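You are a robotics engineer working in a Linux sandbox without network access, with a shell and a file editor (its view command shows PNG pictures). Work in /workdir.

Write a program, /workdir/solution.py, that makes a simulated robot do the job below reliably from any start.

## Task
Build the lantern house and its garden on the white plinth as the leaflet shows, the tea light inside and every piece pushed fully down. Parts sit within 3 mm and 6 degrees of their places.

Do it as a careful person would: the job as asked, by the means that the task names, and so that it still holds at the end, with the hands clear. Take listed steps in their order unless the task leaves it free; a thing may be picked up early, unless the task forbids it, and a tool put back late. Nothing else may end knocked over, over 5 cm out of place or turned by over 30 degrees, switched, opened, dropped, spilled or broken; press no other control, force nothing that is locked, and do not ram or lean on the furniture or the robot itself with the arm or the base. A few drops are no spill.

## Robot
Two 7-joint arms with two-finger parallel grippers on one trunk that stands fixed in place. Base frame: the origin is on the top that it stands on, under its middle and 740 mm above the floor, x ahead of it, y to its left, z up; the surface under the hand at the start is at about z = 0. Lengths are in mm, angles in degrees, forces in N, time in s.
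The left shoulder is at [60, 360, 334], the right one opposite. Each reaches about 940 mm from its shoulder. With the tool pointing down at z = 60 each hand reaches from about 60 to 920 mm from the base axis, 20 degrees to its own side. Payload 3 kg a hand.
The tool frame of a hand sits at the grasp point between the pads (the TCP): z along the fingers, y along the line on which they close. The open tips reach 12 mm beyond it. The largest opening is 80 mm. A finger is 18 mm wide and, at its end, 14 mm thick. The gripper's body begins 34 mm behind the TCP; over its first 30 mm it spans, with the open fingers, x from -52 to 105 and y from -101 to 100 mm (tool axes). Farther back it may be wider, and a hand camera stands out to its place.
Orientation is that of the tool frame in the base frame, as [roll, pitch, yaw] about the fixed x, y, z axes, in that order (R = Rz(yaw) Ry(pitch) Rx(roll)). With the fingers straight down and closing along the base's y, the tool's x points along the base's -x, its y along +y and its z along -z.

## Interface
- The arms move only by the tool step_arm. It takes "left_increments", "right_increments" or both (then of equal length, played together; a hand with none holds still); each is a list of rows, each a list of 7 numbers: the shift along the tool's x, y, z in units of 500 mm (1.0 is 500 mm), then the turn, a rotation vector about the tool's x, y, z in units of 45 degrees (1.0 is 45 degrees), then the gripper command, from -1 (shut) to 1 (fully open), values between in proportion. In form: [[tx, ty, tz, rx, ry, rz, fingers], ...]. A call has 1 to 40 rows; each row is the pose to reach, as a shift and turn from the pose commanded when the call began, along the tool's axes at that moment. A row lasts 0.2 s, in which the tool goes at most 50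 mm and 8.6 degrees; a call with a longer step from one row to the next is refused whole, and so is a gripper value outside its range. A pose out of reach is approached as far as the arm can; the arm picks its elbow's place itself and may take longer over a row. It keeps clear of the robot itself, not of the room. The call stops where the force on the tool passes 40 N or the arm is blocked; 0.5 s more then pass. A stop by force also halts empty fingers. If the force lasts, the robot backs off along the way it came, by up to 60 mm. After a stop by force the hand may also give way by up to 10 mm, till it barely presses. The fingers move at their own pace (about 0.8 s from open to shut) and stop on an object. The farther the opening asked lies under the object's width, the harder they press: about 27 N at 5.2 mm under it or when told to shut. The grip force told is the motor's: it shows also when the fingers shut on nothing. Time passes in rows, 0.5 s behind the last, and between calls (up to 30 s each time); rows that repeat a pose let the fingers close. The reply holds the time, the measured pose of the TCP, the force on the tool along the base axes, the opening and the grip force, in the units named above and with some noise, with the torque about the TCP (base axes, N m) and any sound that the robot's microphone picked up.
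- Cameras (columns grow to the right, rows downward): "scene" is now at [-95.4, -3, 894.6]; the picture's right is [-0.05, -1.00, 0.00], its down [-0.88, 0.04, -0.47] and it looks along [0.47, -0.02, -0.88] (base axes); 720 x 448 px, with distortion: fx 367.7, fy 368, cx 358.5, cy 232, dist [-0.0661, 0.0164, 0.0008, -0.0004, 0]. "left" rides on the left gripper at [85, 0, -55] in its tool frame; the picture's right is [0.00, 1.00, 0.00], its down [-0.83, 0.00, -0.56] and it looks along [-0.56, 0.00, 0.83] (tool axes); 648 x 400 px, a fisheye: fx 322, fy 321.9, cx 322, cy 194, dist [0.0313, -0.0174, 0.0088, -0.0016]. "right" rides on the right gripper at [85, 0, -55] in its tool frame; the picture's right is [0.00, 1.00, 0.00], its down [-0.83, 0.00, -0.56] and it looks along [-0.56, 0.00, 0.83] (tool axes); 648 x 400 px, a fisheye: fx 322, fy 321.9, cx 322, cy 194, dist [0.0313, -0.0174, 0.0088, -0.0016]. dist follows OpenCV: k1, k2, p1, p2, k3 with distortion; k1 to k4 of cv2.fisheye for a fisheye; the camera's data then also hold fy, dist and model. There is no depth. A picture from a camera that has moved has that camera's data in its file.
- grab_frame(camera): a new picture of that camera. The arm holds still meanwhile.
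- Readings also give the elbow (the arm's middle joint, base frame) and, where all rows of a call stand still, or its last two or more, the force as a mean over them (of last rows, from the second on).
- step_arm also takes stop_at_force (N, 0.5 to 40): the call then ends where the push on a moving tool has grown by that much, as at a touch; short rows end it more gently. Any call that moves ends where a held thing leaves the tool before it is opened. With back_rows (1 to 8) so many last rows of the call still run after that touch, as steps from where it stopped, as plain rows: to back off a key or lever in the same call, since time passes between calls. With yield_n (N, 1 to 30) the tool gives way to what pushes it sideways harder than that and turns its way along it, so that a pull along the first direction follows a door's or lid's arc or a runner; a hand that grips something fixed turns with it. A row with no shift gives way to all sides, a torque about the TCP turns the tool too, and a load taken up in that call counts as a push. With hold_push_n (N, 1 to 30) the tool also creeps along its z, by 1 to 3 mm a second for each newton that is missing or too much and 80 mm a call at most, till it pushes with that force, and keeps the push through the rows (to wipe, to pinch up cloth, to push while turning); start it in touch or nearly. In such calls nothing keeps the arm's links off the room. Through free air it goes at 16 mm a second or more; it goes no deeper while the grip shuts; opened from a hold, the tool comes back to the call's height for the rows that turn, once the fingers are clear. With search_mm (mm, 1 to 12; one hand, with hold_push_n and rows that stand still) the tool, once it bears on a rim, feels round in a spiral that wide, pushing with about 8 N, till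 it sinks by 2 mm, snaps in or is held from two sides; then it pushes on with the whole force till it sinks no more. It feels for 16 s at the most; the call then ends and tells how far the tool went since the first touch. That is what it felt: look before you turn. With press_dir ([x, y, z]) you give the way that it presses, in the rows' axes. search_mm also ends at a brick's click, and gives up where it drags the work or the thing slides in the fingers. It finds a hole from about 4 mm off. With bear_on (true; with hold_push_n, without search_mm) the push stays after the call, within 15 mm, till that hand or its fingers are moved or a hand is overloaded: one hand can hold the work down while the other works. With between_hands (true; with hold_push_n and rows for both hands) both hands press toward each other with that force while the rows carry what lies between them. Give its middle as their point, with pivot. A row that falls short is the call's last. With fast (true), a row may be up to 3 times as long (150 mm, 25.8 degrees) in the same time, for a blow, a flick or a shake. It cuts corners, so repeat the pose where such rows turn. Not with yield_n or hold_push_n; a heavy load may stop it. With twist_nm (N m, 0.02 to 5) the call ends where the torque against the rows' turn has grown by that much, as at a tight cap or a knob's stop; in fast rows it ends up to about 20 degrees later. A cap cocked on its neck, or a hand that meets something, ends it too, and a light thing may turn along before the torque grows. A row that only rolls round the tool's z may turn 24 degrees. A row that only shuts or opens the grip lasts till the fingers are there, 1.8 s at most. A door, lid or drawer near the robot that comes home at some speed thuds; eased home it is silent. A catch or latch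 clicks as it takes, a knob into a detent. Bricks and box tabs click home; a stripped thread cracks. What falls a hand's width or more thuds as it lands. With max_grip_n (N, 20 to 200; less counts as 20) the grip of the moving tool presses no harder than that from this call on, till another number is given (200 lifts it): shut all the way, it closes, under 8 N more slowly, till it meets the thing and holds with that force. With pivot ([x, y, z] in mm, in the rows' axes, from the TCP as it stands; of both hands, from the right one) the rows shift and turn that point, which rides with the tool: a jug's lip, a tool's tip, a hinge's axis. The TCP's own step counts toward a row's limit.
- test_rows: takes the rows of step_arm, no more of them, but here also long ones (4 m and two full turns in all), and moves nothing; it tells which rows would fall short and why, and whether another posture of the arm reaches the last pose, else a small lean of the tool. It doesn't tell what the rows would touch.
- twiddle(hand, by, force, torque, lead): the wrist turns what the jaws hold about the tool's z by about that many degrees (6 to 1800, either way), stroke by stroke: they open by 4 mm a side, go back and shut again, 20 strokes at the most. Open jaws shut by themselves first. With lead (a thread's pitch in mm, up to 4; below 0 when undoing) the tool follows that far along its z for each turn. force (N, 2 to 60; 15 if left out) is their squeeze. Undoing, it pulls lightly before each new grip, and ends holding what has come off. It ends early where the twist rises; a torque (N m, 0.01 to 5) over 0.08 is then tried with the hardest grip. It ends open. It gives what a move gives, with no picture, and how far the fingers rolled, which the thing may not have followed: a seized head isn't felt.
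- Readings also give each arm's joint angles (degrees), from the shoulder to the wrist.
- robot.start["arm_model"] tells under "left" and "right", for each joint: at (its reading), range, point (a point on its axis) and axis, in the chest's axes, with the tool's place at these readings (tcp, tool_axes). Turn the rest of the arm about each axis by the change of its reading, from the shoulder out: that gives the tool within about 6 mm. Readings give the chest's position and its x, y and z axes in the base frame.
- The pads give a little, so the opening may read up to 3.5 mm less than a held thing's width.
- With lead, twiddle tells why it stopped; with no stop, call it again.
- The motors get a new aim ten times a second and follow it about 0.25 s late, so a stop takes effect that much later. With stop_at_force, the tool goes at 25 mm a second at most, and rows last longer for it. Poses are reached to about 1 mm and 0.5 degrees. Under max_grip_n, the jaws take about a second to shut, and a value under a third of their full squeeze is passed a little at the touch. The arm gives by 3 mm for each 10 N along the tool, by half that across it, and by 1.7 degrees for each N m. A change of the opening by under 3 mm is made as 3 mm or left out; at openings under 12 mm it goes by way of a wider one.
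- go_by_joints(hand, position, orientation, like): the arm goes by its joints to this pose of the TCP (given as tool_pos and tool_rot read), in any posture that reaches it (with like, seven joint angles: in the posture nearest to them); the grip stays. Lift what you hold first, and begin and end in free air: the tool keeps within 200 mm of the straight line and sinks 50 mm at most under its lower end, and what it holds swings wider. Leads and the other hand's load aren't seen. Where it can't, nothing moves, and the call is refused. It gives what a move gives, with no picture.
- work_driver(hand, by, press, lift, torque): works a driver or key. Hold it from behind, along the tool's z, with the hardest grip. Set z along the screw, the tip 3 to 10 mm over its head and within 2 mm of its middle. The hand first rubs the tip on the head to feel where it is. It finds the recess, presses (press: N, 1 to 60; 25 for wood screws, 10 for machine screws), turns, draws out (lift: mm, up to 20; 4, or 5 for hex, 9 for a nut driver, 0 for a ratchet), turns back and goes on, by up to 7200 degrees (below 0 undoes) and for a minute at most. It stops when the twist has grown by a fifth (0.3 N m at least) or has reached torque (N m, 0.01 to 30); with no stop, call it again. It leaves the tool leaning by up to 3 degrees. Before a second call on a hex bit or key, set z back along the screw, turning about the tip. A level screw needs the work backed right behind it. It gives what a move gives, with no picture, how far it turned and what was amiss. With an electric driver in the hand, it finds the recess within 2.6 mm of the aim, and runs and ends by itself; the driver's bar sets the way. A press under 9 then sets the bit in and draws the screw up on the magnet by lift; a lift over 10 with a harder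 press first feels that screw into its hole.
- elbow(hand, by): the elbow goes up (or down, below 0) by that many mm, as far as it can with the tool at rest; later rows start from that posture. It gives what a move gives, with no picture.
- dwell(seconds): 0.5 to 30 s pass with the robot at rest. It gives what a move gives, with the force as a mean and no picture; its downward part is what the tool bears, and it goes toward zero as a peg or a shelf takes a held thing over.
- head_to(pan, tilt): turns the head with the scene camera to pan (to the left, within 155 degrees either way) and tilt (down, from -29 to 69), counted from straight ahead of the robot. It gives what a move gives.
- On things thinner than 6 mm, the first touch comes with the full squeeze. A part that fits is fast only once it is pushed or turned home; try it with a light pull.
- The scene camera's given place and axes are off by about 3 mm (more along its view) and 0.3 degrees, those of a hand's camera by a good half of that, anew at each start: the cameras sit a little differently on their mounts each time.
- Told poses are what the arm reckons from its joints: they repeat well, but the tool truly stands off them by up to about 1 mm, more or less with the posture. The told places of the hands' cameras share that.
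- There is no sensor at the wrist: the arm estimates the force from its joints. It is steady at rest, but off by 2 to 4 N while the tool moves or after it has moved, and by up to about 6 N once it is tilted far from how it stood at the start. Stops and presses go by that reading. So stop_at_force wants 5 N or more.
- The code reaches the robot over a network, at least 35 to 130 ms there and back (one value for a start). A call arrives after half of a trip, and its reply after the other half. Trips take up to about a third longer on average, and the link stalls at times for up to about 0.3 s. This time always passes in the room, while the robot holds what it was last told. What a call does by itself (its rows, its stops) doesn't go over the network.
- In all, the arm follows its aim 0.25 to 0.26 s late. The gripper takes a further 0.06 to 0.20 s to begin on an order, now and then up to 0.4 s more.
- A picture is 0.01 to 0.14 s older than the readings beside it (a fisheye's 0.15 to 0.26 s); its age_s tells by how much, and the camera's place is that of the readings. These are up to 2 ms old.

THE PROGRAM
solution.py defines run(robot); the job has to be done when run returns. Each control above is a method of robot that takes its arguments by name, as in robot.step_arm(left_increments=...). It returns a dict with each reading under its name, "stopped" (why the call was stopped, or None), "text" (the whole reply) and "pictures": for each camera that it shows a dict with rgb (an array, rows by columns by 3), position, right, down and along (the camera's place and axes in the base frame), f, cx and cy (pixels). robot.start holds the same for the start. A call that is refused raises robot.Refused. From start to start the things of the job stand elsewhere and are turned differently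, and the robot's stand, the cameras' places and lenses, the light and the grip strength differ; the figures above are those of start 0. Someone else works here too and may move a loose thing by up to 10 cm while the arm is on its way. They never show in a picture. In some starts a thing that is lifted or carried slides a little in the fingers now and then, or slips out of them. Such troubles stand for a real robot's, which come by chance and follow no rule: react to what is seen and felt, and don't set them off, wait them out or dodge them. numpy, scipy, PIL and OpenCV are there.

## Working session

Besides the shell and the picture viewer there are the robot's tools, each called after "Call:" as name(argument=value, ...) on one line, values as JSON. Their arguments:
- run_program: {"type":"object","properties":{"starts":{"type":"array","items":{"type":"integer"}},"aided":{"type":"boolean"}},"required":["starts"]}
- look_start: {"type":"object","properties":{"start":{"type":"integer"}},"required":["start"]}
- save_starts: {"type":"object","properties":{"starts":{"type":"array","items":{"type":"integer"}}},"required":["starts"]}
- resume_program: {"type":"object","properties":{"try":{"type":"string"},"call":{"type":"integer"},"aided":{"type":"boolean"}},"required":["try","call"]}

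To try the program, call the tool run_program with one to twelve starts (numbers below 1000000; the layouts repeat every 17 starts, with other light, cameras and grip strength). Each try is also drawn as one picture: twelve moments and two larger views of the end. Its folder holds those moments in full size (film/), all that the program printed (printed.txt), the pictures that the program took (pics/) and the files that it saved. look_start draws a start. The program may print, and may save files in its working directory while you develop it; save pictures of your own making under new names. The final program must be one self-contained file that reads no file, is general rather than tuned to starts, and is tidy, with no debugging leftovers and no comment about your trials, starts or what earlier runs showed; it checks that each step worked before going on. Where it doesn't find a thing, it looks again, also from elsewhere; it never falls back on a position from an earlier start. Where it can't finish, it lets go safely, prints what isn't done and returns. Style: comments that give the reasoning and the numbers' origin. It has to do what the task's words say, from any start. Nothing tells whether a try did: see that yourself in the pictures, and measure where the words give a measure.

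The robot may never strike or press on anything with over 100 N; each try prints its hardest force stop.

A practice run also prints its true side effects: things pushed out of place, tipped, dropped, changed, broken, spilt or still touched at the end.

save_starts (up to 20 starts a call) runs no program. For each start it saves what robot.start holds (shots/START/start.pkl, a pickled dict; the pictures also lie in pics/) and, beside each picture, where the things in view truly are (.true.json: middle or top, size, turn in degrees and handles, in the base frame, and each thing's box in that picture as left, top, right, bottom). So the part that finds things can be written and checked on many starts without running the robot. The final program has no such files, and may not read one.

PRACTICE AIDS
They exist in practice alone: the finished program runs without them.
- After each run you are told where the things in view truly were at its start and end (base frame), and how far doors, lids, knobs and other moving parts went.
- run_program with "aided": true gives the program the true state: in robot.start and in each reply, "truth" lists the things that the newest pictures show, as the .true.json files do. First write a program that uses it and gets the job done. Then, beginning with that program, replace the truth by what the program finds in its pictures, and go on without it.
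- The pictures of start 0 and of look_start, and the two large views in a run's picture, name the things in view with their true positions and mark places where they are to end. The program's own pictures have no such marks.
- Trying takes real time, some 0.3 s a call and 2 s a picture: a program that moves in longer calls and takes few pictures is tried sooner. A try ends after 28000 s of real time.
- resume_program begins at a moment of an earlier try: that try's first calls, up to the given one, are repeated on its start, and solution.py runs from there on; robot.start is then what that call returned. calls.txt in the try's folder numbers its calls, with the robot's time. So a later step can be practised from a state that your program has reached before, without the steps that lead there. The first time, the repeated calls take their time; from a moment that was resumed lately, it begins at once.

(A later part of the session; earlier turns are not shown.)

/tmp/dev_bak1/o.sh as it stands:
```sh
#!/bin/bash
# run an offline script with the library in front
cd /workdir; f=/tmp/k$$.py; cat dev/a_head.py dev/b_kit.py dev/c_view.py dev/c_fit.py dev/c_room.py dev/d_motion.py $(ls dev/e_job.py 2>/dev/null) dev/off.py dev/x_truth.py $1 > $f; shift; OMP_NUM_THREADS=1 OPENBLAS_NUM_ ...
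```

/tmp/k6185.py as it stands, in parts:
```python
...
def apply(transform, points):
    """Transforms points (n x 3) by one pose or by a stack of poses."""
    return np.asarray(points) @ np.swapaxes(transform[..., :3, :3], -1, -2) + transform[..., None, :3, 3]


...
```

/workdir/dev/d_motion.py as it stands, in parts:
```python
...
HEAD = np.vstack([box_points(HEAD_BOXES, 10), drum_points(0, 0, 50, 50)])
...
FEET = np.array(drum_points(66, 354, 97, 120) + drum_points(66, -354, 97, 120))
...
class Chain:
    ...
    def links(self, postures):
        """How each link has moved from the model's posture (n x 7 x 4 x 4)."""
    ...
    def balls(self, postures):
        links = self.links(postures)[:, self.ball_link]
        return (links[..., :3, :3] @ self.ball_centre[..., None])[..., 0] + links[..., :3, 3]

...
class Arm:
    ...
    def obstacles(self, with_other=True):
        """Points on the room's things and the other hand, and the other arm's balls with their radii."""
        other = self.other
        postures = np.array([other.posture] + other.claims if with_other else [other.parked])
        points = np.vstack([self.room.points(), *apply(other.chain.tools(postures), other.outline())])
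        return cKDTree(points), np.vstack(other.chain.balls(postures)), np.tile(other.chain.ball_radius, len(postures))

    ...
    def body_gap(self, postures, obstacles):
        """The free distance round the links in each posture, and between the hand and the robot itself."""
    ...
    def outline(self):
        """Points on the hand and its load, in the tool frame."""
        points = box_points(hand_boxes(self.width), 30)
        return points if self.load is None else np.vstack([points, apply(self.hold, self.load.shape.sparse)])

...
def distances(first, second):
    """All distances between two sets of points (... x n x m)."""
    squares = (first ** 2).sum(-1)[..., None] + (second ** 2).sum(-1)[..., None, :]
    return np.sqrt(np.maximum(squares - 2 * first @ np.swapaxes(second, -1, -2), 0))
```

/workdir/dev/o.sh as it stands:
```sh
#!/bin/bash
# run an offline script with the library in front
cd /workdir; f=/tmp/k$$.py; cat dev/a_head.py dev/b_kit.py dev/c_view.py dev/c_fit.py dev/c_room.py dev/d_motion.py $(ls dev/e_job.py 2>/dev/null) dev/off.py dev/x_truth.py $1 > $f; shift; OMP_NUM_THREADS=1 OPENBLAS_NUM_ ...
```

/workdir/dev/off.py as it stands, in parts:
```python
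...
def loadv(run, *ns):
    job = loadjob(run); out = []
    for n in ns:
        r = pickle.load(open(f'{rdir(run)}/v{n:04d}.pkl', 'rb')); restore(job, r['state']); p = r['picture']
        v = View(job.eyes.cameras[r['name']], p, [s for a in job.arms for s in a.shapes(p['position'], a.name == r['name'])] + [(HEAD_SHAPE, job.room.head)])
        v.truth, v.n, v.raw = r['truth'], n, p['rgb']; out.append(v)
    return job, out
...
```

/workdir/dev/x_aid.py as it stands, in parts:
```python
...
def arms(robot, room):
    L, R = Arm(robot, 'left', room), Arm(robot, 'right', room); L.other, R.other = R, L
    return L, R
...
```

```bash
cd /workdir; grep -n -v "^  pass" runs/031_start47/log.txt | sed -n '/pale fir half t=/,$p' | cut -c1-230 | head -110
```

```text
161:== #444 pale fir half t=841.8 cpu=189
162:  locate pale fir half [451] True [s0.92 c0.88 g0.76 e0.92] [ 0.1  0.6  0.1  0.  -0.   0.4] 0.6 TRUE d [-0.5 -0.5 -0.1] tilt 0 dyaw 0.2
175:  plan 26.0 ('right', 32, 52, 15, 2) 3.4s
176:  locate pale fir half [451, 456] True [s0.91 c0.88 g0.77 e0.82] [ 0.1  1.   0.1  0.  -0.   1.7] 1.0 TRUE d [-1.2 -0.4 -0. ] tilt 0 dyaw 1.5
177:  #459 take w 30.4 [s0.90 c0.88 g0.76 e0.76]
180:  hold pale fir half [467, 468] [s0.98 c0.93 g0.33 e0.83] [ 2.5  1.6  0.3  0.5 -0.4  3.4] w 30.4 TRUE d [-1.8 -1.2  0.8] tilt 58
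181:  #471 take w 26.6 [s0.90 c0.88 g0.76 e0.76]
183:  hold pale fir half [482, 483] [s0.99 c0.68 g0.07 e0.79] [-0.5 -0.3 -0.3 -0.1  0.2 -0.2] w 26.6 TRUE d [-1.3 -0.9  0.9] tilt 37
184:  #486 take w 30.4 [s0.90 c0.88 g0.76 e0.76]
185:    #491 REFUSED go_by_joints: it found no way there; nothing moved
186:REFUSED right [  39.8  -19.2   20.8  158.2  131.3   19.9 -136.1] [  13.9  -18.8   35.5  161.2 -117.7  -13.6 -135.2] [ -9.9 -40.8  -7.3 145.7  -5.   74.8   0.8]
187:    #493 REFUSED go_by_joints: it found no way there; nothing moved
188:REFUSED right [  28.2  -18.8   26.1  160.     3.8    2.8 -133.4] [  13.9  -18.8   35.5  161.2 -117.7  -13.6 -135.2] [ -9.9 -40.8  -7.3 145.7  -5.   74.8   0.7]
189:    #495 REFUSED go_by_joints: it found no way there; nothing moved
190:REFUSED right [  21.6  -18.8   30.5  161.1  -54.1   -5.6 -136.9] [  13.9  -18.8   35.5  161.2 -117.7  -13.6 -135.2] [ -9.9 -40.8  -7.3 145.7  -5.   74.8   0.7]
191:  hold pale fir half [502, 503] [s0.98 c0.88 g0.57 e0.82] [ 0.4  0.8  1.   0.8 -0.  -0.1] w 30.4 TRUE d [ 0.1  1.1 -0.2] tilt 1 dyaw -0.0
192:      #504 {} [-21.5   1.2 -78.9  -0.2   0.1  -0.2] f [-0.4  0.4  0.7] t 936.0
193:      #505 {} [-18.7   1.  -66.2  -0.    0.    0.2] f [ 0.9  0.1 -0.4] t 937.3
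194:    #506 step_arm ["right hand out of reach, approached as far as the arm can: row 2 (row 2: the arm would meet the robot's body; "]
195:      #506 {'stop_a': 6} [-17.5   1.  -62.3  -0.    0.    0.2] f [ 1.1  0.7 -0.4] t 938.3
196:    #507 step_arm ["right hand out of reach, approached as far as the arm can: row 6 (row 6: the arm would meet the robot's body; "]
197:      #507 {'hold_p': 5} [-15.5   1.2 -55.   -0.    0.    0.2] f [ 1.1  0.9 -0.2] t 940.0
198:    #508 step_arm ["right hand out of reach, approached as far as the arm can: row 1 (row 1: the arm would meet the robot's body; "]
199:      #508 {'stop_a': 6} [-15.1   1.3 -54.1  -0.    0.    0.2] f [ 1.1  1.3 -0.8] t 940.8
200:    #509 step_arm ["right hand out of reach, approached as far as the arm can: row 1 (row 1: the arm would meet the robot's body; "]
201:      #509 {'hold_p': 5} [-15.    1.3 -54.1  -0.    0.    0.2] f [ 1.2  1.2 -1. ] t 941.5
202:    #510 step_arm ["right hand out of reach, approached as far as the arm can: row 1, 2, 3 (row 1: the arm would meet the robot's "]
203:      #510 {'hold_p': 10, 'search': 3} [-13.9   1.3 -49.4  -0.    0.    0.2] f [ 1.5  1.2 -0.9] t 954.1
204:    #511 step_arm ["right hand out of reach, approached as far as the arm can: row 1 (row 1: the arm would meet the robot's body; "]
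205:      #511 {'hold_p': 5} [-13.9   1.3 -49.4  -0.    0.    0.2] f [ 1.3  1.1 -1. ] t 954.8
206:      #512 {} [-15.2   1.3 -53.2  -0.    0.    0.2] f [ 1.4  0.9 -0.7] t 955.8
207:      #513 {} [-16.1   0.4 -52.9  -0.    0.    0.2] f [0.7 1.3 0.2] t 956.5
208:    #514 step_arm ["right hand out of reach, approached as far as the arm can: row 1 (row 1: the arm would meet the robot's body; "]
209:      #514 {'stop_a': 6} [-16.    0.3 -52.9  -0.    0.    0.2] f [0.8 1.4 0.1] t 957.3
210:    #515 step_arm ["right hand out of reach, approached as far as the arm can: row 3 (row 3: the arm would meet the robot's body; "]
211:      #515 {'hold_p': 5} [-15.    0.4 -49.7  -0.    0.    0.2] f [ 1.8  0.4 -0.7] t 958.4
212:    #516 step_arm ["right hand out of reach, approached as far as the arm can: row 1 (row 1: the arm would meet the robot's body; "]
213:      #516 {'stop_a': 6} [-15.    0.4 -49.8  -0.    0.    0.2] f [ 1.7  0.3 -0.8] t 959.2
214:    #517 step_arm ["right hand out of reach, approached as far as the arm can: row 1 (row 1: the arm would meet the robot's body; "]
215:      #517 {'hold_p': 5} [-14.6   0.4 -48.8  -0.    0.    0.2] f [ 0.8  0.  -0.8] t 960.0
216:      #518 {} [-16.    0.6 -52.6  -0.    0.    0.2] f [ 0.2 -1.  -0.2] t 961.1
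217:      #519 {} [-13.    0.9 -53.3  -0.2   0.   -0.3] f [ 0.2 -0.7  0.1] t 962.1
218:    #520 step_arm ["right hand out of reach, approached as far as the arm can: row 2 (row 2: the arm would meet the robot's body; "]
219:      #520 {'stop_a': 6} [-12.9   1.  -52.4  -0.2   0.   -0.3] f [ 0.7 -0.3  0.7] t 963.0
220:    #521 step_arm ["right hand out of reach, approached as far as the arm can: row 2 (row 2: the arm would meet the robot's body; "]
221:      #521 {'hold_p': 5} [-12.6   1.  -51.   -0.2   0.   -0.3] f [1.3 0.2 0.1] t 964.0
222:    #522 step_arm ["right hand out of reach, approached as far as the arm can: row 1 (row 1: the arm would meet the robot's body; "]
223:      #522 {'stop_a': 6} [-12.4   1.  -51.   -0.2   0.   -0.3] f [ 1.4  0.1 -0.1] t 964.7
224:    #523 step_arm ["right hand out of reach, approached as far as the arm can: row 1 (row 1: the arm would meet the robot's body; "]
225:      #523 {'hold_p': 5} [-12.2   0.8 -50.   -0.2   0.   -0.3] f [1.  0.5 0. ] t 965.5
226:      #524 {} [-13.1   0.7 -54.3  -0.2   0.   -0.3] f [ 1.4 -0.6 -0.3] t 966.4
227:      #525 {} [-14.5   0.5 -54.   -0.    0.    0.2] f [ 1.2 -1.2  0.7] t 967.2
228:  hold pale fir half [528, 529] [s0.99 c0.89 g0.57 e0.84] [-0.1 -0.4 -0.1  0.1  0.1 -0.1] w 30.4 TRUE d [-0.1  0.6 -0. ] tilt 0 dyaw -0.0
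229:      #530 {} [-21.6   0.7 -77.8   0.    0.1   0.1] f [ 1.3 -0.6 -0.4] t 972.3
230:      #531 {} [-18.7   1.2 -67.   -0.1   0.1  -0.4] f [ 1.7  0.2 -0.5] t 973.8
231:    #532 step_arm ["right hand out of reach, approached as far as the arm can: row 3 (row 3: the arm would meet the robot's body; "]
232:      #532 {'stop_a': 6} [-17.1   1.1 -59.1  -0.1   0.1  -0.4] f [1.7 0.1 0.3] t 975.3
233:    #533 step_arm ["right hand out of reach, approached as far as the arm can: row 1 (row 1: the arm would meet the robot's body; "]
234:      #533 {'hold_p': 5} [-17.1   1.1 -59.1  -0.1   0.1  -0.4] f [2.  0.1 0.4] t 976.0
235:    #534 step_arm ["right hand out of reach, approached as far as the arm can: row 1, 2, 3 (row 1: the arm would meet the robot's "]
236:      #534 {'hold_p': 10, 'search': 3} [-13.6   2.1 -47.1  -0.2   0.   -0.4] f [ 1.4 -0.1  0.7] t 988.6
237:    #535 step_arm ["right hand out of reach, approached as far as the arm can: row 1 (row 1: the arm would meet the robot's body; "]
238:      #535 {'hold_p': 5} [-13.6   2.1 -47.1  -0.2   0.   -0.4] f [ 1.4 -0.3  0.3] t 989.4
239:      #536 {} [-13.8   0.4 -49.5   0.    0.   -0.4] f [ 1.2  0.8 -0.1] t 990.5
240:      #537 {} [-15.    1.2 -50.    0.2  -0.    0.2] f [ 0.8  1.5 -0.5] t 991.2
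241:    #538 step_arm ["stopped in row 1 (right hand): the arm was blocked (arm near the robot's body); the commanded pose is now the "]
242:      #538 {'stop_a': 6} [-15.1   1.4 -50.1   0.1  -0.    0.1] f [ 0.5  1.2 -0.5] t 991.9
243:    #539 step_arm ["stopped in row 2 (right hand): the arm was blocked (arm near the robot's body); the commanded pose is now the "]
244:      #539 {'hold_p': 5} [-14.9   1.8 -49.1   0.1  -0.    0.1] f [ 0.9  1.5 -0.9] t 992.8
245:      #540 {} [-16.3   1.6 -53.6   0.1  -0.    0.1] f [ 1.   0.3 -1.6] t 994.0
246:    #541 step_arm ["stopped in row 2 (right hand): the arm was blocked (arm near the robot's body); the commanded pose is now the "]
247:      #541 {} [-16.1   1.8 -53.4  -0.    0.2   0.2] f [ 2.  -0.8 -0.2] t 995.2
248:    #542 step_arm ["right hand out of reach, approached as far as the arm can: row 2 (row 2: the arm would meet the robot's body; "]
249:      #542 {'stop_a': 6} [-15.3   1.7 -51.5  -0.    0.2   0.2] f [ 1.4 -0.2 -0.3] t 996.2
250:    #543 step_arm ["right hand out of reach, approached as far as the arm can: row 3 (row 3: the arm would meet the robot's body; "]
251:      #543 {'hold_p': 5} [-14.1   1.4 -48.4   0.    0.2   0.3] f [ 1.  -0.2 -0.6] t 997.3
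252:    #544 step_arm ["right hand out of reach, approached as far as the arm can: row 1 (row 1: the arm would meet the robot's body; "]
253:      #544 {'stop_a': 6} [-13.7   1.5 -47.2  -0.    0.2   0.2] f [ 1.1  0.2 -0.2] t 998.1
254:    #545 step_arm ["right hand out of reach, approached as far as the arm can: row 1 (row 1: the arm would meet the robot's body; "]
255:      #545 {'hold_p': 5} [-13.8   1.5 -47.3  -0.    0.2   0.2] f [ 1.1  0.1 -0.2] t 998.8
256:      #546 {} [-14.8   1.6 -51.   -0.    0.2   0.2] f [-0.1  0.2  0.2] t 999.8
257:      #547 {} [-14.7   1.5 -50.9  -0.    0.2   0.2] f [0.  0.1 0.2] t 1000.5
258:Trying again, as the pale fir half does not go in.
259:== #548 pale fir half t=1003.3 cpu=200
260:    #551 REFUSED go_by_joints: it found no way there; nothing moved
261:REFUSED right [  14.6  -27.9   32.3  158.7 -107.    -2.2 -110.3] [  2.5 -34.3  12.4 152.1 -56.1  36.4 -54.6] [ -9.7 -40.7  -7.5 145.5  -4.8  75.    0.8]
262:    #552 REFUSED go_by_joints: it found no way there; nothing moved
263:REFUSED right [  14.6  -27.9   32.3  158.7 -107.    -2.2 -110.3] [  8.6 -31.1  22.3 155.4 -81.5  17.1 -82.5] [ -9.7 -40.7  -7.5 145.5  -4.8  75.    0.8]
264:  locate side wall [561, 564, 567, 570] False [s0.15 c0.52 g0.27 e0.64] [ 208.  -138.4   46.1] yaw -83 lean 0 TRUE d [-1.   0.6  0.1] tilt 0 dyaw -0.2 [3.3 3.2] 0.5s
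265:  confirm side wall [561, 564, 567, 570] None [s0.15 c0.50 g0.22 e0.61] [ 0.   0.3  0.   0.   0.  -0.1] 0.3 TRUE d [-1.4 -0.  -0. ] tilt 0 dyaw 0.0
266:  confirm side wall [561, 564, 567, 570] None [s0.22 c0.73 g0.54 e0.84] [ 0.4 -0.   0.   0.   0.  -0.1] 0.4 TRUE d [78.   9.7 -0.1] tilt 0 dyaw 0.0
267:  confirm door gable [561, 564, 567, 570] True [s0.63 c0.65 g0.47 e0.61] [-2.  -0.4  0.1 -0.   0.  -0.4] 2.1 TRUE d [-0.2  1.2 -0. ] tilt 0 dyaw -0.4
268:  confirm window gable [561, 564, 567, 570] True [s0.39 c0.63 g0.57 e0.69] [-0.5  0.2  0.1 -0.   0.  -0.2] 0.5 TRUE d [-0.8  0.  -0. ] tilt 0 dyaw -0.2
269:  confirm dark fir half [561, 564, 567, 570] True [s0.82 c0.73 g0.58 e0.75] [-0.2 -0.1 -0.  -0.   0.  -0.3] 0.3 TRUE d [-1.5  0.6 -0. ] tilt 0 dyaw -0.2
270:  confirm dark fir half [561, 564, 567, 570] True [s0.88 c0.77 g0.64 e0.88] [-0.2  0.1  0.1 -0.   0.  -0.6] 0.2 TRUE d [-1.1  0.3 -0. ] tilt 0 dyaw -0.6
271:  confirm roof [561, 564, 567, 570] True [s0.88 c0.92 g0.70 e0.83] [ 0.2  0.3  0.1  0.   0.  -0.2] 0.4 TRUE d [-1.4 -0.2  0.5] tilt 0 dyaw -0.2
272:  confirm chimney [561, 564, 567, 570] True [s0.76 c0.93 g0.44 e0.78] [ 0.   0.2  0.1  0.   0.  -0.3] 0.2 TRUE d [-1.5 -0.1  0. ] tilt 0 dyaw -0.3
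273:  locate tea light [561, 564, 567, 570] False [s0.00 c0.00 g0.00 e0.00] [ 247.3 -134.2   37. ] yaw -0 lean 0 TRUE d [-2.7 -0.2 -0. ] tilt 0 [0. 0.] 0.6s
274:  confirm tea light [561, 564, 567, 570] None [s0.00 c0.00 g0.00 e0.00] [ 0.  0.  0. -0.  0. -0.] 0.0 TRUE d [-2.7 -0.2 -0. ] tilt 0
277:    #571 REFUSED go_by_joints: it found no way there; nothing moved
278:REFUSED right [-10.2 -40.7  -7.1 145.6  -4.6  75.    0.6] [  13.   -36.5   18.6  164.9   81.1   58.4 -100.7] [ 65.1   0.2   8.3 132.9   8.8  46.8  87.3]
279:    #573 REFUSED go_by_joints: it found no way there; nothing moved
280:REFUSED right [  2.9 -38.7   4.5 155.6  37.7  65.9 -49.4] [  13.   -36.5   18.6  164.9   81.1   58.4 -100.7] [ 65.1   0.2   8.3 132.9   8.8  46.8  87.3]
281:    #575 REFUSED go_by_joints: it found no way there; nothing moved
282:REFUSED right [  9.4 -37.6  10.4 160.4  58.8  61.4 -74.4] [  13.   -36.5   18.6  164.9   81.1   58.4 -100.7] [ 65.1   0.2   8.4 132.9   8.8  46.8  87.3]
283:    #576 REFUSED go_by_joints: it found no way there; nothing moved
284:REFUSED right [  9.4 -37.6  10.4 160.4  58.8  61.4 -74.4] [ 11.2 -37.   14.5 162.7  70.   59.9 -87.6] [ 65.1   0.2   8.4 132.9   8.8  46.8  87.3]
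285:    #577 step_arm ['right hand out of reach, approached as far as the arm can: row 8 (row 8: the arm would meet the other arm; sho']
286:Trying again, as the right arm did not arrive (out of reach).
287:== #577 pale fir half t=1051.1 cpu=212
```

```bash
cd /workdir; cat dev/t_sim.py; cat dev/t_why.py; ls /tmp/simw.py; ls runs | tail -30
```

```text
# planning-only simulation: the robot teleports, vision is perfect
import json, types
class Tele:
    class Refused(Exception): pass
    def __init__(s, start): s.start = start; s.r = {k: v for k, v in start.items() if k != 'pictures'}; s.expect = 0; s.deg = 0
    def put(s, a, q):
        T = a.chain.tools(q)[0]; s.r = dict(s.r, stopped=None); s.deg += np.abs(q - a.posture).max() * (a.load is not None)
        s.r.update({a.name + '_tool_pos': T[:3, 3], a.name + '_tool_rot': Rotation.from_matrix(T[:3, :3]).as_euler('xyz', degrees=True), a.name + '_joint angles': q}); return s.r
    def go_by_joints(s, hand, position, orientation, like): return s.put(s.arms[hand], np.array(like))
    def head_to(s, **k): return dict(s.r, stopped=None)
    def step_arm(s, **k):
        a = s.arms['left' if 'left_increments' in k else 'right']; rows = k[a.name + '_increments']; q = a.posture[None]
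        for r in rows[::-4][::-1]: q = a.chain.solve(a.tool @ twist(np.array(r[:6]) * [500, 500, 500, 45, 45, 45]), q, 10)[0]
        s.put(a, q[0]); o = (rows[-1][6] + 1) * 40; s.r[a.name + '_width'] = o if o > 0 else a.width if a.load is not None else s.expect; return s.r
def layout(n, rnd=None):
    start = pickle.load(open(f'/workdir/shots/{n}/start.pkl', 'rb')); R = Tele(start); job = Job(R); R.arms = {a.name: a for a in job.arms}; room = job.room
    L = pickle.load(open('/workdir/dev/layouts.pkl', 'rb'))
    if n not in L: return None
    for t, p in zip(room.bases + room.parts[-4:], L[n][:4] + L[n][-4:]): t.pose = p
    for b, (_, H) in zip(room.boards, BOARDS):
        if b.pose is None: print('no board', n); return None
        room.carry_riders(b)
    for t in room.parts[-4:]:
        if t.pose is None: t.pose = pose(200, 120, 0); print('missing', t.name, n)
    room.floor, room.wall = 0, room.leaflet.centre[0] + 130
    room.table &= (GROUND[..., 0] < room.wall) & (GROUND[..., 0] > -60) & (np.abs(GROUND[..., 1]) < 740)
    if rnd is not None:
        P = room.plinth; tree = cKDTree(np.vstack([t.points for t in room.known([P])] + [FEET, HEAD])); first = P.pose
        for _ in range(500):
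            P.pose = pose(rnd.uniform(225, 350), first[1, 3] + rnd.uniform(-60, 60), 0, yaw=rnd.uniform(0, 360))
            if tree.query(P.points)[0].min() > 15: break
    for a in job.arms: a.read(R.put(a, a.parked))
    return job
good = Verdict(1, 1, 1, 1)
Eyes.look = lambda s, *names: [types.SimpleNamespace(eye=(s.arms[n == 'right'].tool @ s.arms[n == 'right'].mount)[:3, 3]) for n in names]
Eyes.measure_hold = Eyes.survey = lambda *a: None
Room.sits = lambda s, part, views: s.carry_riders(part.base) or True
Room.backdrops = Room.remeasure = Room.stays = lambda *a, **k: True
Room.locate = judge = lambda *a, **k: good
LOG = []
def wrap(cls, name, g):
    f = getattr(cls, name) if cls else globals()[name]
    def w(*a, **k): return g(f, *a, **k)
    setattr(cls, name, w) if cls else globals().__setitem__(name, w)
def _(f, s, way, part): s.robot.expect = way.width - .5; return f(s, way, part)
wrap(Job, 'take', _)
def _(f, arms, part, seat): w = f(arms, part, seat); LOG.append(f'{part.name[:4]}{w.arm.name[0].upper() if w.arm else ""}{w.cost:.0f}'); return w
wrap(None, 'plan_pick', _)
def _(f, s, arm, points, ranges, *a, **k):
    r = f(s, arm, points, ranges, *a, **k)
    if not r and arm.other.load is not None: LOG.append('BLIND')
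    return r
wrap(Eyes, 'aim', _)
for nm in ('pass_on', 'set_down', 'shove'): wrap(Job, nm, lambda f, *a, nm=nm: LOG.append(nm.upper()) or f(*a))
wrap(None, 'way_by_trees', lambda f, *a: LOG.append('~') or f(*a))
wrap(Eyes, 'turn_head', lambda f, s, pan: pan and LOG.append('H') or f(s, pan))
def simulate(job, tries=3, left=0):
    LOG.clear()
    while len(job.open_steps()) > left:
        kind, seat = job.open_steps()[0]
        for i in range(tries):
            try: job.step(); break
            except Trouble as e: LOG.append(f'<{e}>')
        else:
            LOG.append('FAIL')
            for a in job.arms:
                if a.load is not None: a.forget_load()
                a.read(job.robot.put(a, a.parked))
            t = min([p for p in job.room.parts if p.kind is kind and p.base is not job.room.plinth], key=lambda p: p.base is not None)
            t.base, t.place = job.room.plinth, seat; job.room.carry_riders(t.base)
    return ' '.join(x for x in LOG if not re.fullmatch(r'.{4}[LR]\d', x))
if __name__ == '__main__' and len(sys.argv) > 1:
    for n in eval(sys.argv[1]):
        job = layout(n % 17, np.random.default_rng(n) if n >= 17 else None)
        if job is None: continue
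        t0 = time.time(); P = job.room.plinth.pose; s = simulate(job)
        print(n, P[:2, 3].round(), round(heading(P)), f'{time.time() - t0:.0f}s', s, flush=True)
def upto(job,i):
    room=job.room
    for kind,seat in STEPS[:i]:
        t=next(p for p in room.parts if p.kind is kind and p.base is not room.plinth); t.base,t.place=room.plinth,seat
    room.carry_riders(room.plinth); kind,seat=STEPS[i]
    return next(p for p in room.parts if p.kind is kind and p.base is not room.plinth),seat
def why(job,t,seat):
    room=job.room; S=room.plinth.pose@seat; pts=room.fine_points(t,S[:3,3],260); print(t.name,S[:2,3],round(heading(S)))
    for g in t.kind.grips:
        hold=inverse(g.tool); sl=lean(hold@DOWN)
        for tw in t.kind.twins():
            tool=S@tw@g.tool; tight=tightness(pts,g.width+LET_GO,[raised(tool,h) for h in (0,20,45)])
            if tight==np.inf or sl>80: continue
            o=[]
            for arm in job.arms:
                with arm.supposing(load=t,hold=hold,width=g.width):
                    goals=arm.way_in([raised(tool,t.kind.entry+HOVER),tool]); c=arm.best_posture(goals)[0]
                    ch=arm.chain; Q,ok=ch.solve(tool,RANDOM.uniform(ch.low,ch.high,(300,7)),50)
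                    o.append(f'{arm.name[0]} c{c:.0f} n{ok.sum()} gap{arm.body_gap(Q[ok],arm.obstacles()).max() if ok.any() else -99:.0f} up{goals[0][2,3]-tool[2,3]:.0f} h{arm.hand_gap(goals[0][None],arm.obstacles())[0]:.0f}')
            print('  w',g.width,'x',round(g.tool[0,3]),'sl',round(sl),'lean to',round(np.degrees(np.arctan2(-tool[1,2],-tool[0,2]))),'cam',round(heading(tool)),f't{tight:.1f}',' | '.join(o))
/tmp/simw.py
022_start1
023_start1
024_start19
024_start21
024_start23
024_start26
024_start27
024_start29
024_start30
024_start31
024_start32
024_start33
025_start32
026_start32
027_start32
028_start29
029_start32
030_start0
031_start35
031_start38
031_start39
031_start40
031_start41
031_start43
031_start44
031_start45
031_start47
031_start48
031_start49
031_start50
```

```bash
cd /workdir; sed -n 1,60p dev/off.py | cut -c1-220; grep -n "5[0-4][0-9]" runs/031_start47/calls.txt | sed -n 1,3p | cut -c1-300; ls runs/031_start47 | grep -v pkl
```

```text
# offline helpers (dev only)
import pickle, sys, glob, time, os
sys.path.insert(0, '/workdir/dev')
from vis import tile
np.set_printoptions(precision=2, suppress=True, linewidth=200)
class FakeRobot:
    def __init__(s, start): s.start = start
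def setup(n):
    start = pickle.load(open(f'/workdir/shots/{n}/start.pkl', 'rb'))
    room = Room(); L, R = Arm(FakeRobot(start), 'left', room), Arm(FakeRobot(start), 'right', room); L.other, R.other = R, L
    return room, (L, R), {k: Camera(k, p) for k, p in start['pictures'].items()}
def getview(f, arms, cams):
    r = pickle.load(open(f, 'rb')); (nm, p), = r['pictures'].items()
    for a in arms: a.read(r['last'])
    v = View(cams[nm], p, [s for a in arms for s in a.shapes(p['position'], a.name == nm)]); v.truth = r.get('truth'); return v
def overlay(v, room, things=None, scale=1, box=None):
    things = room.known() if things is None else [t for t in things if t.pose is not None]
    im = cv2.resize(np.clip(255 * (v.rgb / 255) ** 0.8, 0, 255).astype(np.uint8)[..., ::-1], None, fx=scale, fy=scale, interpolation=cv2.INTER_CUBIC)
    d = Drawing(v, room, room.known())
    for t in things:
        e = Edges(t, d, 2)
        for p, o, c in zip(e.pixel, e.offset, e.clarity):
            q = (p + 0.5) * scale - 0.5
            cv2.circle(im, tuple(np.int32(q.round()).tolist()), 0 if scale < 3 else 1, (0, 255, 0) if c > 0.5 and abs(o) < 1 else (255, 0, 255), -1)
    if box:
        c = (v.project(things[0].centre[None])[0] * scale).astype(int); im = cv2.getRectSubPix(im, (box, box), (float(c[0]), float(c[1])))
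    return im
def terr(t, truth):
    c = [x for x in true_poses(truth) if x[0] is t.kind]
    if t.pose is None or not c: return 'none'
    mid = spot(t.pose, [96, 0, 133]) if t.kind is LEAFLET else mid_of(t)
    k, T, tilt, cen = min(c, key=lambda x: norm(x[3] - mid))
    per = 360 / t.kind.turns; dy = (heading(t.pose) - heading(T) + per / 2) % per - per / 2
    return f'd {mid - cen} tilt {lean(t.pose):.1f}/{tilt}' + (f' yaw {dy:.1f}' if tilt < 30 and per > 40 else '')
def vs(v): return f'[s{v.seen:.2f} c{v.colour:.2f} g{v.gain:.2f} e{v.edges:.2f}]'
def calib(n):
    room, arms, cams = setup(n)
    v = getview(f'runs/015_start{n}/scene.pkl', arms, cams)
    v.truth = [t for f in glob.glob(f'runs/015_start{n}/*.pkl') for t in pickle.load(open(f,'rb'))['truth']]
    room.find_table(v)
    for t in room.bases[:3]: room.find(t,[v])
    V=[getview(f, arms, cams) for f in sorted(glob.glob(f'runs/015_start{n}/[lr][345].pkl'))]
    B=[b for b in room.bases[:3] if b.pose is not None]
    for S in (B[:1],B[:1]):
        adjust(room.backdrops(V+[v],S),{P:(P.pose,ON_TABLE) for P in S},{**{c:c.doubt for c in cams.values()},**{w:np.array([.5,.5,.5,.05,.05,.05]) for w in V}})
        for b in B: room.carry_riders(b)
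    for c in cams.values(): c.doubt=c.doubt*0.4
    return room, arms, cams, v, V
PAL=np.array([(128,128,128),(255,255,255),(100,170,220),(255,255,255),(220,180,120),(60,30,0),(140,80,30),(200,0,0),(0,0,255),(255,255,0),(0,90,0),(0,220,0),(255,120,80),(255,0,120),(0,0,0)],np.uint8)[:,::-1]
def closeup(v, room, t, size=320):
    c=v.project(t.centre[None])[0]; r=t.shape.radius*v.camera.focal[0]/norm(t.centre-v.eye)*1.15; k=size/2/r
    M=np.array([[k,0,size/2-k*c[0]],[0,k,size/2-k*c[1]]])
    im=cv2.warpAffine(np.clip(255*(v.rgb/255)**0.7,0,255).astype(np.uint8)[...,::-1],M,(size,size),flags=cv2.INTER_CUBIC)
    d=Drawing(v,room,room.known()); e=Edges(t,d,2)
    for p,o,cl in zip(e.pixel,e.offset,e.clarity):
        cv2.circle(im,tuple(np.int32((M@[*p,1]).round()).tolist()),1,(0,255,0) if cl>.5 and abs(o)<1 else (255,0,255),-1)
    m=v.match.copy(); m[...,:2]=0
    lab=(PAL[m.argmax(-1)]*m.max(-1)[...,None]+(1-m.max(-1)[...,None])*128).astype(np.uint8)
    return im, cv2.warpAffine(lab,M,(size,size),flags=cv2.INTER_NEAREST)

256:256 500.4 s go_by_joints
257:257 503.1 s go_by_joints
258:258 505.4 s go_by_joints
calls.txt
film
film.png
log.txt
pics
printed.txt
solution.py
```

```bash
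cd /workdir; grep -v "^  pass\|^REFUSED" runs/031_start47/log.txt | sed -n '/#577 pale fir half t=/,$p' | cut -c1-200 | head -70; grep -c "robot's body" runs/0*/log.txt | grep -v ":0"
```

```text
== #577 pale fir half t=1051.1 cpu=212
    #578 step_arm ['left hand out of reach, approached as far as the arm can: row 7 (row 7: the arm would meet the other arm; shor']
  hold pale fir half [589, 590] [s0.98 c0.76 g0.16 e0.82] [-0.6  1.4  0.1 -0.2 -0.4  0. ] w 30.4 TRUE d [-1.  -0.4 -0.2] tilt 38
  #593 take w 26.6 [s0.90 c0.88 g0.76 e0.76]
  hold pale fir half [603, 604] [s0.99 c0.67 g0.05 e0.77] [-1.4  0.4  0.7  0.1 -0.7 -0.1] w 26.6 TRUE d [ 0.  -1.9  0.2] tilt 38
  #607 take w 30.4 [s0.90 c0.88 g0.76 e0.76]
Trying again, as there is no free way for the hand.
== #611 pale fir half t=1113.2 cpu=218
  hold pale fir half [621, 622] [s0.97 c0.88 g0.28 e0.80] [ 0.1  1.8  0.2 -0.  -0.2 -0.3] w 30.4 TRUE d [-1.3  0.1 -0.3] tilt 38
  #625 take w 26.6 [s0.90 c0.88 g0.76 e0.76]
  hold pale fir half [636, 637] [s1.00 c0.93 g0.32 e0.73] [-1.3 -0.1  1.2 -0.  -0.3 -0.4] w 26.6 TRUE d [-0.6 -1.9 -0. ] tilt 40
  #640 take w 30.4 [s0.90 c0.88 g0.76 e0.76]
    #647 REFUSED go_by_joints: it found no way there; nothing moved
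  hold pale fir half [653, 654] [s0.99 c0.89 g0.58 e0.80] [-0.2  0.5  1.   0.4 -0.2 -0.1] w 30.4 TRUE d [-0.2 -0.1  0.8] tilt 0 dyaw -0.0
      #655 {} [-20.6   1.1 -78.4   0.2   0.3   0. ] f [ 1.7 -1.1  0.5] t 1186.2
      #656 {} [-17.3   0.2 -66.5   0.3  -0.2   0. ] f [ 0.4  0.6 -0.4] t 1187.6
    #657 step_arm ["right hand out of reach, approached as far as the arm can: row 3 (row 3: the arm would meet the robot's body; "]
      #657 {'stop_a': 6} [-15.7   0.2 -58.7   0.3  -0.2   0. ] f [1.6 0.4 0.7] t 1189.1
    #658 step_arm ["right hand out of reach, approached as far as the arm can: row 5 (row 5: the arm would meet the robot's body; "]
      #658 {'hold_p': 5} [-14.6  -0.2 -53.5   0.3  -0.2   0. ] f [ 1.8  0.7 -0.4] t 1190.6
    #659 step_arm ["right hand out of reach, approached as far as the arm can: row 1 (row 1: the arm would meet the robot's body; "]
      #659 {'stop_a': 6} [-14.2  -0.3 -52.5   0.3  -0.2   0. ] f [ 1.6  0.6 -0.4] t 1191.4
    #660 step_arm ["right hand out of reach, approached as far as the arm can: row 1 (row 1: the arm would meet the robot's body; "]
      #660 {'hold_p': 5} [-14.2  -0.3 -52.6   0.3  -0.2   0. ] f [ 1.8  0.5 -0.2] t 1192.1
    #661 step_arm ["right hand out of reach, approached as far as the arm can: row 1, 2, 3 (row 1: the arm would meet the robot's ", "stopped in row 3 (right hand): the arm was blocked (arm near the r
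      #661 {'hold_p': 10, 'search': 3} [-11.6   0.1 -41.5   0.3  -0.2   0. ] f [ 2.4 -0.7  0.3] t 1195.6
      #662 {'hold_p': 5} [ -9.    0.9 -31.2   0.2  -0.3   0.1] f [ 2.5 -1.1 -0.4] t 1198.0
    #663 step_arm ['stopped in row 6 (right hand): the arm was blocked; the commanded pose is now the measured one']
      #663 {'stop_a': 6} [ -4.6   0.1 -17.2   0.1  -0.2   0.1] f [1.4 0.1 0.4] t 1199.7
      #664 {'hold_p': 5} [ -2.5  -1.7 -10.    0.3  -0.2   0. ] f [0.3 0.3 0.5] t 1201.9
      #665 {'stop_a': 6} [ 0.1 -1.3 -0.5  0.3 -0.2  0. ] f [ 0.2 -0.2 -0.1] t 1203.0
      #666 {'hold_p': 12} [ 0.3 -0.9  0.3  0.3 -0.2  0. ] f [ 0.   0.8 15.7] t 1205.2
      #667 {} [ 0.4 -1.9  0.2  0.2 -0.2  0. ] f [ 1.6  0.6 -0.6] t 1206.3
    #669 step_arm ["right hand out of reach, approached as far as the arm can: row 2 (row 2: the arm would meet the robot's body; "]
  confirm pale fir half [671, 672] True [s0.94 c0.42 g0.30 e0.78] [ 0.3  0.6  0.1  0.  -0.  -0.1] 0.6 TRUE d [0.  0.9 0.2] tilt 1 dyaw 0.3
== #673 pale fir half t=1213.3 cpu=225
    #674 step_arm ["right hand out of reach, approached as far as the arm can: row 1 (row 1: the arm would meet the robot's body; "]
  ALARM plinth [681] TRUE d [ 10.4 -43.    0.1] tilt 0 dyaw 15.5
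  locate* plinth [681] True [s0.57 c0.95 g0.82 e0.98] [234.8 -68.9  11. ] yaw 172 lean 0 TRUE d [-0.2  1.1 -0. ] tilt 0 dyaw 0.1 [6.6 6.6 5.7] 1.2s
  locate pale fir half [684] True [s0.92 c0.89 g0.84 e0.91] [ 0.8 -0.9  0.  -0.   0.  -0.7] 1.2 TRUE d [-0.1 -0.3 -0. ] tilt 0 dyaw -0.7
  plan 4.1 ('right', 32, 52, 0, 2) 1.5s
  locate pale fir half [684, 689] True [s0.93 c0.90 g0.86 e0.93] [ 0.3 -0.3  0.1 -0.   0.   0. ] 0.5 TRUE d [-0.8 -0.5  0. ] tilt 0 dyaw -0.0
  #692 take w 30.4 [s0.93 c0.92 g0.87 e0.94]
  hold pale fir half [700, 701] [s0.96 c0.88 g0.73 e0.74] [-2.5  0.1 -0.2 -0.4  0.4 -0.3] w 30.4 TRUE d [-1.2  0.5 -0.1] tilt 0 dyaw 0.4
      #702 {} [ -0.2  -0.3 -81.6  -0.4  -0.1   0.2] f [ 1.4 -2.   0. ] t 1259.3
      #703 {} [ -0.8  -0.3 -69.    0.2  -0.2   0.2] f [ 1.5 -0.7  0.1] t 1260.6
    #704 step_arm ['stopped in row 18 (right hand): the force on the tool changed by as much as was asked; the commanded pose now ']
      #704 {'stop_a': 6} [ 0.2 -0.3 -0.2  0.2  0.2 -0.3] f [ 0.9 -0.2  1. ] t 1265.2
      #705 {'hold_p': 12} [ 0.6 -0.8  0.  -0.   0.2 -0.1] f [-0.2 -2.3 15.4] t 1267.3
      #706 {} [-0.2 -0.5 -0.1 -0.   0.1 -0.2] f [0.5 0.7 0.9] t 1268.5
  confirm pale fir half [710, 711] True [s0.94 c0.85 g0.72 e0.83] [-0.1 -0.1 -0.1 -0.   0.  -0. ] 0.2 TRUE d [-0.3  0.2 -0. ] tilt 0 dyaw 0.2
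== #712 picket fence t=1276.8 cpu=236
  locate picket fence [719] True [s0.80 c0.88 g0.47 e0.83] [-0.2  0.5  0.1  0.   0.   0.3] 0.5 TRUE d [-0.5 -0.8 -0.1] tilt 0 dyaw -0.3
  plan 12.1 ('right', 58, 78, 30, 2) 5.4s
  locate picket fence [719, 724] True [s0.81 c0.87 g0.54 e0.85] [-0.2  0.4  0.2  0.   0.   0.2] 0.5 TRUE d [-0.9 -0.6 -0.1] tilt 0 dyaw -0.3
  #727 take w 57.4 [s0.80 c0.85 g0.60 e0.85]
  hold picket fence [735, 736] [s0.99 c0.87 g0.70 e0.88] [ 0.8 -0.6 -0.9  0.   0.8 -0.1] w 57.4 TRUE d [-0.2  0.6 -0.4] tilt 0 dyaw 0.3
      #737 {} [-13.5  -0.2 -23.9  -0.   -0.2  -0. ] f [1.  0.7 0. ] t 1326.6
      #738 {} [ -7.9   0.5 -12.9   0.   -0.2   0. ] f [ 1.5 -0.4 -0.4] t 1328.0
    #739 step_arm ['stopped in row 4 (right hand): the force on the tool changed by as much as was asked; the commanded pose now l']
      #739 {'stop_a': 6} [ 0.2 -0.3 -0.2 -0.  -0.1 -0. ] f [-0.2  1.4  0.2] t 1329.7
      #740 {'hold_p': 12} [ 0.5 -0.2 -0.3 -0.   0.  -0. ] f [-0.9  0.  10.2] t 1331.9
      #741 {} [ 0.2 -0.2 -0.3 -0.   0.  -0. ] f [-0.7  2.1  3.1] t 1333.0
  confirm picket fence [745, 746] True [s0.81 c0.60 g0.46 e0.87] [ 0.2 -0.1  0.   0.  -0.   0. ] 0.3 TRUE d [-0.1  0.5  0. ] tilt 0 dyaw 0.2
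== #747 picket fence t=1341.6 cpu=250
  locate picket fence [754] True [s0.79 c0.87 g0.45 e0.86] [-0.   0.4  0.1  0.  -0.   0. ] 0.4 TRUE d [-0.7 -0.5 -0. ] tilt 0 dyaw -0.2
  plan 9.4 ('right', 4, 24, 6, 2) 5.2s
  locate picket fence [754, 760] True [s0.78 c0.87 g0.44 e0.85] [-0.2  0.1  0.2 -0.   0.  -0.2] 0.3 TRUE d [-1.2  0.6 -0.1] tilt 0 dyaw -0.4
  #763 take w 3.1 [s0.33 c0.88 g0.28 e0.83]
  hold picket fence [771, 772] [s0.80 c0.83 g0.64 e0.82] [-1.1  0.3 -0.2 -0.1 -0.1  0.2] w 3.1 TRUE d [-0.6  0.7 -0.2] tilt 0 dyaw 0.2
runs/007_start5/log.txt:1
runs/019_start2/log.txt:1
runs/024_start32/log.txt:12
runs/025_start32/log.txt:28
runs/029_start32/log.txt:46
runs/031_start38/log.txt:1
runs/031_start39/log.txt:1
runs/031_start47/log.txt:30
```

```bash
cd /workdir; sed -n 60,143p dev/off.py | grep -n "def load" -A12 | cut -c1-220 | head -40; grep -B1 -A1 "robot's body" runs/031_start3[89]/log.txt | cut -c1-200
cat > /tmp/t.py <<'E'
for run,ns in (('031_start47',(502,528,653,671)),):
  for n in ns:
    job,views=loadv(run,n); a=job.arms[1]; ch=a.chain
    B=ch.balls(a.posture)[0]
    print(n,a.posture,a.tool[:3,3],'gap',a.body_gap(a.posture[None],a.obstacles()))
    L=ch.links(a.posture)[0]; J=[(L[i]@np.r_[ch.point[i],1])[:3] for i in range(7)]
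    print(np.array(J).round())
    print(' feet',(cKDTree(FEET).query(B)[0]-ch.ball_radius)[10:].round())
    print(' head',(cKDTree(HEAD).query(B)[0]-ch.ball_radius)[10:].round())
    D=distances(B[10:],B[:10])-ch.ball_radius[10:,None]-ch.ball_radius[:10]
    print(' own',D.min(1).round(),D.argmin(1))
    H=apply(a.tool,a.outline()); print(' hand feet',cKDTree(FEET).query(H)[0].min(),'head',cKDTree(HEAD).query(H)[0].min(), 'own',(distances(H,B[:10])-ch.ball_radius[:10]).min(0).round())
E
dev/o.sh /tmp/t.py
```

```text
14:def loadjob(run):
15-    if run not in JOBS: JOBS[run] = Job(FakeRobot(pickle.load(open(rdir(run) + '/start.pkl', 'rb'))))
16-    return JOBS[run]
17:def loadv(run, *ns):
18-    job = loadjob(run); out = []
19-    for n in ns:
20-        r = pickle.load(open(f'{rdir(run)}/v{n:04d}.pkl', 'rb')); restore(job, r['state']); p = r['picture']
21-        v = View(job.eyes.cameras[r['name']], p, [s for a in job.arms for s in a.shapes(p['position'], a.name == r['name'])] + [(HEAD_SHAPE, job.room.head)])
22-        v.truth, v.n, v.raw = r['truth'], n, p['rgb']; out.append(v)
23-    return job, out
24:def loads(run, n):
25-    job = loadjob(run); restore(job, pickle.load(open(f'{rdir(run)}/s{n:04d}.pkl', 'rb'))); return job
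26-def part(job, kind, i=0): return [t for t in job.room.parts if t.kind is kind][i]
27-def truepose(t, truth):
28-    c = [x for x in true_poses(truth) if x[0] is t.kind]
29-    return min(c, key=lambda x: 0 if t.pose is None else norm(x[3] - t.centre))[1]
30-import re
31-def samples(name, runs, whats=('locate', 'hold', 'confirm'), per=8):
32-    out = []
33-    for run in [r for a in runs for r in sorted(glob.glob('/workdir/runs/' + a))]:
34-        ns = []
35-        for line in open(run + '/log.txt'):
36-            m = re.match(r'  (locate|hold|confirm) ([a-z ]+) \[([\d, ]+)\]', line)
runs/031_start38/log.txt-  #510 take w 57.7 [s0.80 c0.87 g0.52 e0.88]
runs/031_start38/log.txt:    #512 step_arm ["right hand out of reach, approached as far as the arm can: row 1 (row 1: the arm would meet the robot's body; "]
runs/031_start38/log.txt-  hold picket fence [518, 519] [s0.99 c0.83 g0.66 e0.87] [ 1.3 -0.5 -1.3 -0.6  0.5  0.5] w 57.7 TRUE d [0.4 1.7 0.2] tilt 1 dyaw 0.1
--
runs/031_start39/log.txt-      #582 {} [-0.3  0.1  0.5  0.   0.2 -0.3] f [-1.6  0.6  4. ] t 1062.1
runs/031_start39/log.txt:    #584 step_arm ["left hand out of reach, approached as far as the arm can: row 4 (row 4: the arm would meet the robot's body; s"]
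runs/031_start39/log.txt-  locate plinth [586, 587] False [s0.23 c0.85 g0.54 e0.91] [304.1  57.6  11.1] yaw -162 lean 0 TRUE d [-0.9 -0.4  0.1] tilt 0 dyaw -0.7 [5.2 5. ] 0.4s
502 [  17.   -26.1   54.8  162.6 -163.6  -26.9 -131.1] [ 149.  -165.5  166.2] gap [4.06]
[[  60. -360.  334.]
 [  60. -360.  334.]
 [ -73. -401.  618.]
 [ -52. -324.  639.]
 [ 141.  -99.  381.]
 [ 141.  -99.  381.]
 [ 122. -169.  262.]]
 feet [472. 441. 451. 384. 340. 306. 259. 256. 161. 199. 235.]
 head [216. 182. 106.  76. 120. 170. 158.  87. 115. 105.  93.]
 own [-18. -18.  52.  78.  94. 101. 107. 105.  22.  17.  24.] [9 9 9 8 6 6 6 6 6 6 6]
 hand feet 73.88745970265607 head 75.49494729222387 own [105.  74.  51.  34.  89.  39.  13. 115. 188. 259.]
528 [  11.9  -31.1   54.8  164.4 -152.3  -28.  -146.3] [ 148.8 -164.8  166.2] gap [0.3]
[[  60. -360.  334.]
 [  60. -360.  334.]
 [-100. -394.  605.]
 [ -74. -319.  629.]
 [ 159. -118.  386.]
 [ 159. -118.  386.]
 [ 123. -170.  263.]]
 feet [465. 432. 445. 380. 333. 295. 247. 254. 160. 199. 235.]
 head [215. 174. 106.  80. 132. 186. 182. 112. 117. 107.  96.]
 own [-18. -18.  51.  74.  78.  77.  85.  95.  17.  12.  19.] [9 9 9 8 6 6 6 6 6 6 6]
 hand feet 72.24771335257942 head 76.59521835258221 own [103.  73.  50.  33.  91.  39.   9. 116. 186. 256.]
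653 [  14.1  -28.1   55.2  163.  -158.5  -27.6 -138. ] [ 148.8 -164.5  166.6] gap [1.87]
[[  60. -360.  334.]
 [  60. -360.  334.]
 [ -84. -396.  613.]
 [ -61. -321.  635.]
 [ 151. -106.  384.]
 [ 151. -106.  384.]
 [ 123. -168.  263.]]
 feet [469. 437. 449. 383. 338. 302. 255. 256. 162. 201. 236.]
 head [215. 177. 105.  77. 126. 178. 169.  99. 115. 105.  94.]
 own [-18. -18.  52.  77.  88.  92.  98. 102.  21.  16.  24.] [9 9 9 8 6 6 6 6 6 6 6]
 hand feet 74.0045548175449 head 75.72168517024346 own [105.  74.  51.  35.  91.  39.  11. 115. 188. 257.]
671 [ -24.4  -17.6   95.2  164.3 -151.5   -8.3 -143. ] [ 149.5 -167.    78.4] gap [-4.32]
[[  60. -360.  334.]
 [  60. -360.  334.]
 [ -27. -321.  635.]
 [   0. -243.  633.]
 [ 157. -114.  297.]
 [ 157. -114.  297.]
 [ 124. -171.  175.]]
 feet [463. 438. 422. 344. 284. 234. 175. 184.  86. 119. 153.]
 head [141. 103.  48.  58. 129. 184. 178. 108. 118. 113. 110.]
 own [-18. -18.  51.  74.  55.  44.  56.  81.  45.  19.   5.] [9 9 9 8 6 6 6 6 6 6 6]
 hand feet 9.778410244564379 head 48.65982010926302 own [ 40.  37.  33.  29. 140.  95.  66. 174. 239. 310.]
```

```bash
cd /workdir; grep -rhoa "the commanded pose now[^\"']\{20,200\}" runs/*/printed.txt runs/*/log.txt | sort | uniq -c | sort -rn | head -3; grep -rha "fall short\|can be reached\|all rows\|All rows" runs/*/printed.txt runs/*/log.txt | cut -c1-250 | awk 'NR%40==1' | head; grep -n "test_rows" -A3 dev/*.py /tmp/*.py | head -30 | cut -c1-220; python3 dev/ins.py '031*'; cat dev/ins.py
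```

```text
Trying again, as no tea light can be reached.
no pale fir half can be reached.
Trying again, as no pale fir half can be reached.
Stopped, as no pale fir half can be reached. Not done: pale fir half, pale fir half, picket fence, picket fence, snowman.
('left', 30, 90, 200) left hand would fall short: row 3, 4, 5, 6, 7, 8, 9, 10, 11, 12, 13, 14, 15, 16, 17, 18 (row 3: joint 2, 4 at its end (1 is at the shoulder); short by 4.0 mm and 0.0 degrees; no clear posture reaches the last pose from here; it 
dev/d_motion.py:55:# The space round each arm's foot that the robot itself keeps its hands out of, as test_rows tells it.
dev/d_motion.py-56-FEET = np.array(drum_points(66, 354, 97, 120) + drum_points(66, -354, 97, 120))
dev/d_motion.py-57-
dev/d_motion.py-58-
--
dev/e4.py:20:            print(robot.test_rows(left_increments=[[0, 0, k * up / 1500, 0, 0, 0, 1] for k in range(1, 4)])['text'][:500])
dev/e4.py-21-            L.line(raised(G, 30)); show(L, ' low', raised(G, 30)); L.line(raised(G, up)); show(L, ' up', raised(G, up))
dev/e4.py-22-        except Trouble as e: print(' ', e)
dev/e4.py:23:    print(robot.test_rows(left_increments=[[0, 0, -k * 40 / 500, 0, 0, 0, 1] for k in range(1, 5)]))
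--
dev/e9.py:12:        try: txt = robot.r.test_rows(**{arm.name + '_increments': rows})['text']
dev/e9.py-13-        except robot.Refused as e: txt = 'REF ' + str(e)
dev/e9.py-14-        out.append((arm.name, T, txt))
dev/e9.py-15-    pickle.dump((out, state(job)), open('reach.pkl', 'wb'))
tea light 12 clean 12 | 
door gable 12 clean 10 | 41#90 e0.71: 13 p12 S1 | 47#123 e0.71: 13 p13 S1
window gable 12 clean 12 | 
side wall 24 clean 24 | 
roof 12 clean 12 | 
chimney 12 clean 11 | 50#290 e0.78: 9 p0 0
dark fir half 24 clean 15 | 35#405 e0.82: 10 p6 0 | 39#362 e0.93: 10 p-0 -0 | 41#356 e0.88: 10 p4 0 | 43#356 e0.88: 11 p-0 -0 | 44#476 e0.76: 11 p0 0 | 47#394 e0.84: 11 p2 0 | 48#342 e0.75: 7 p-0 -0 | 49#382 e0.79: 11 p11 S1 | 49#420 e0.86: 10 p-0 -0
pale fir half 26 clean 22 | 47#504 e0.82: 62 p55 54 p54 S49 p49 53 p50 50 p49 52 p51 51 p50 | 47#530 e0.84: 59 p59 S47 p47 50 p49 52 p48 47 p47 | 47#655 e0.80: 59 p54 52 p53 S42 p31 17 p10 0 | 50#460 e0.84: 9 p-1 -1
picket fence 24 clean 21 | 41#466 e0.86: 10 p0 0 | 43#553 e0.88: 10 p0 0 | 47#773 e0.82: 11 p-0 -0
snowman 14 clean 10 | 39#558 e0.76: 10 p10 S9 p9 9 p9 9 p9 | 44#762 e0.75: 9 p9 S8 p8 8 p8 7 p7 | 44#800 e0.74: 9 p8 S8 p8 8 p8 8 p8 | 44#830 e0.70: 9 p9 S-1
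import re,glob,sys,collections
D=collections.defaultdict(list)
for f in sorted(g for a in sys.argv[1:] for g in glob.glob(f'runs/{a}/log.txt')):
    cur=None
    for l in open(f):
        m=re.match(r'  hold ([a-z ]+) \[.* e([\d.]+)\]',l)
        if m: cur=[]; name=m[1]; e=m[2]
        m=re.match(r'      #(\d+) (\{.*\}) \[(.*?)\]',l)
        if m and cur is not None:
            h=-float(m[3].split()[2])
            if not cur: cur.append(f"{f.split('start')[1].split('/')[0]}#{m[1]} e{e}:"); D[name].append(cur)
            if 'stop' in m[2]: cur.append(f'{h:.0f}')
            if 'search' in m[2]: cur.append(f'S{h:.0f}')
            if m[2]=="{'hold_p': 5}": cur.append(f'p{h:.0f}')
for k,v in D.items():
    odd=[' '.join(c) for c in v if len(c)>2]
    print(k,len(v),'clean',len(v)-len(odd),'|',' | '.join(odd[:9]))
```

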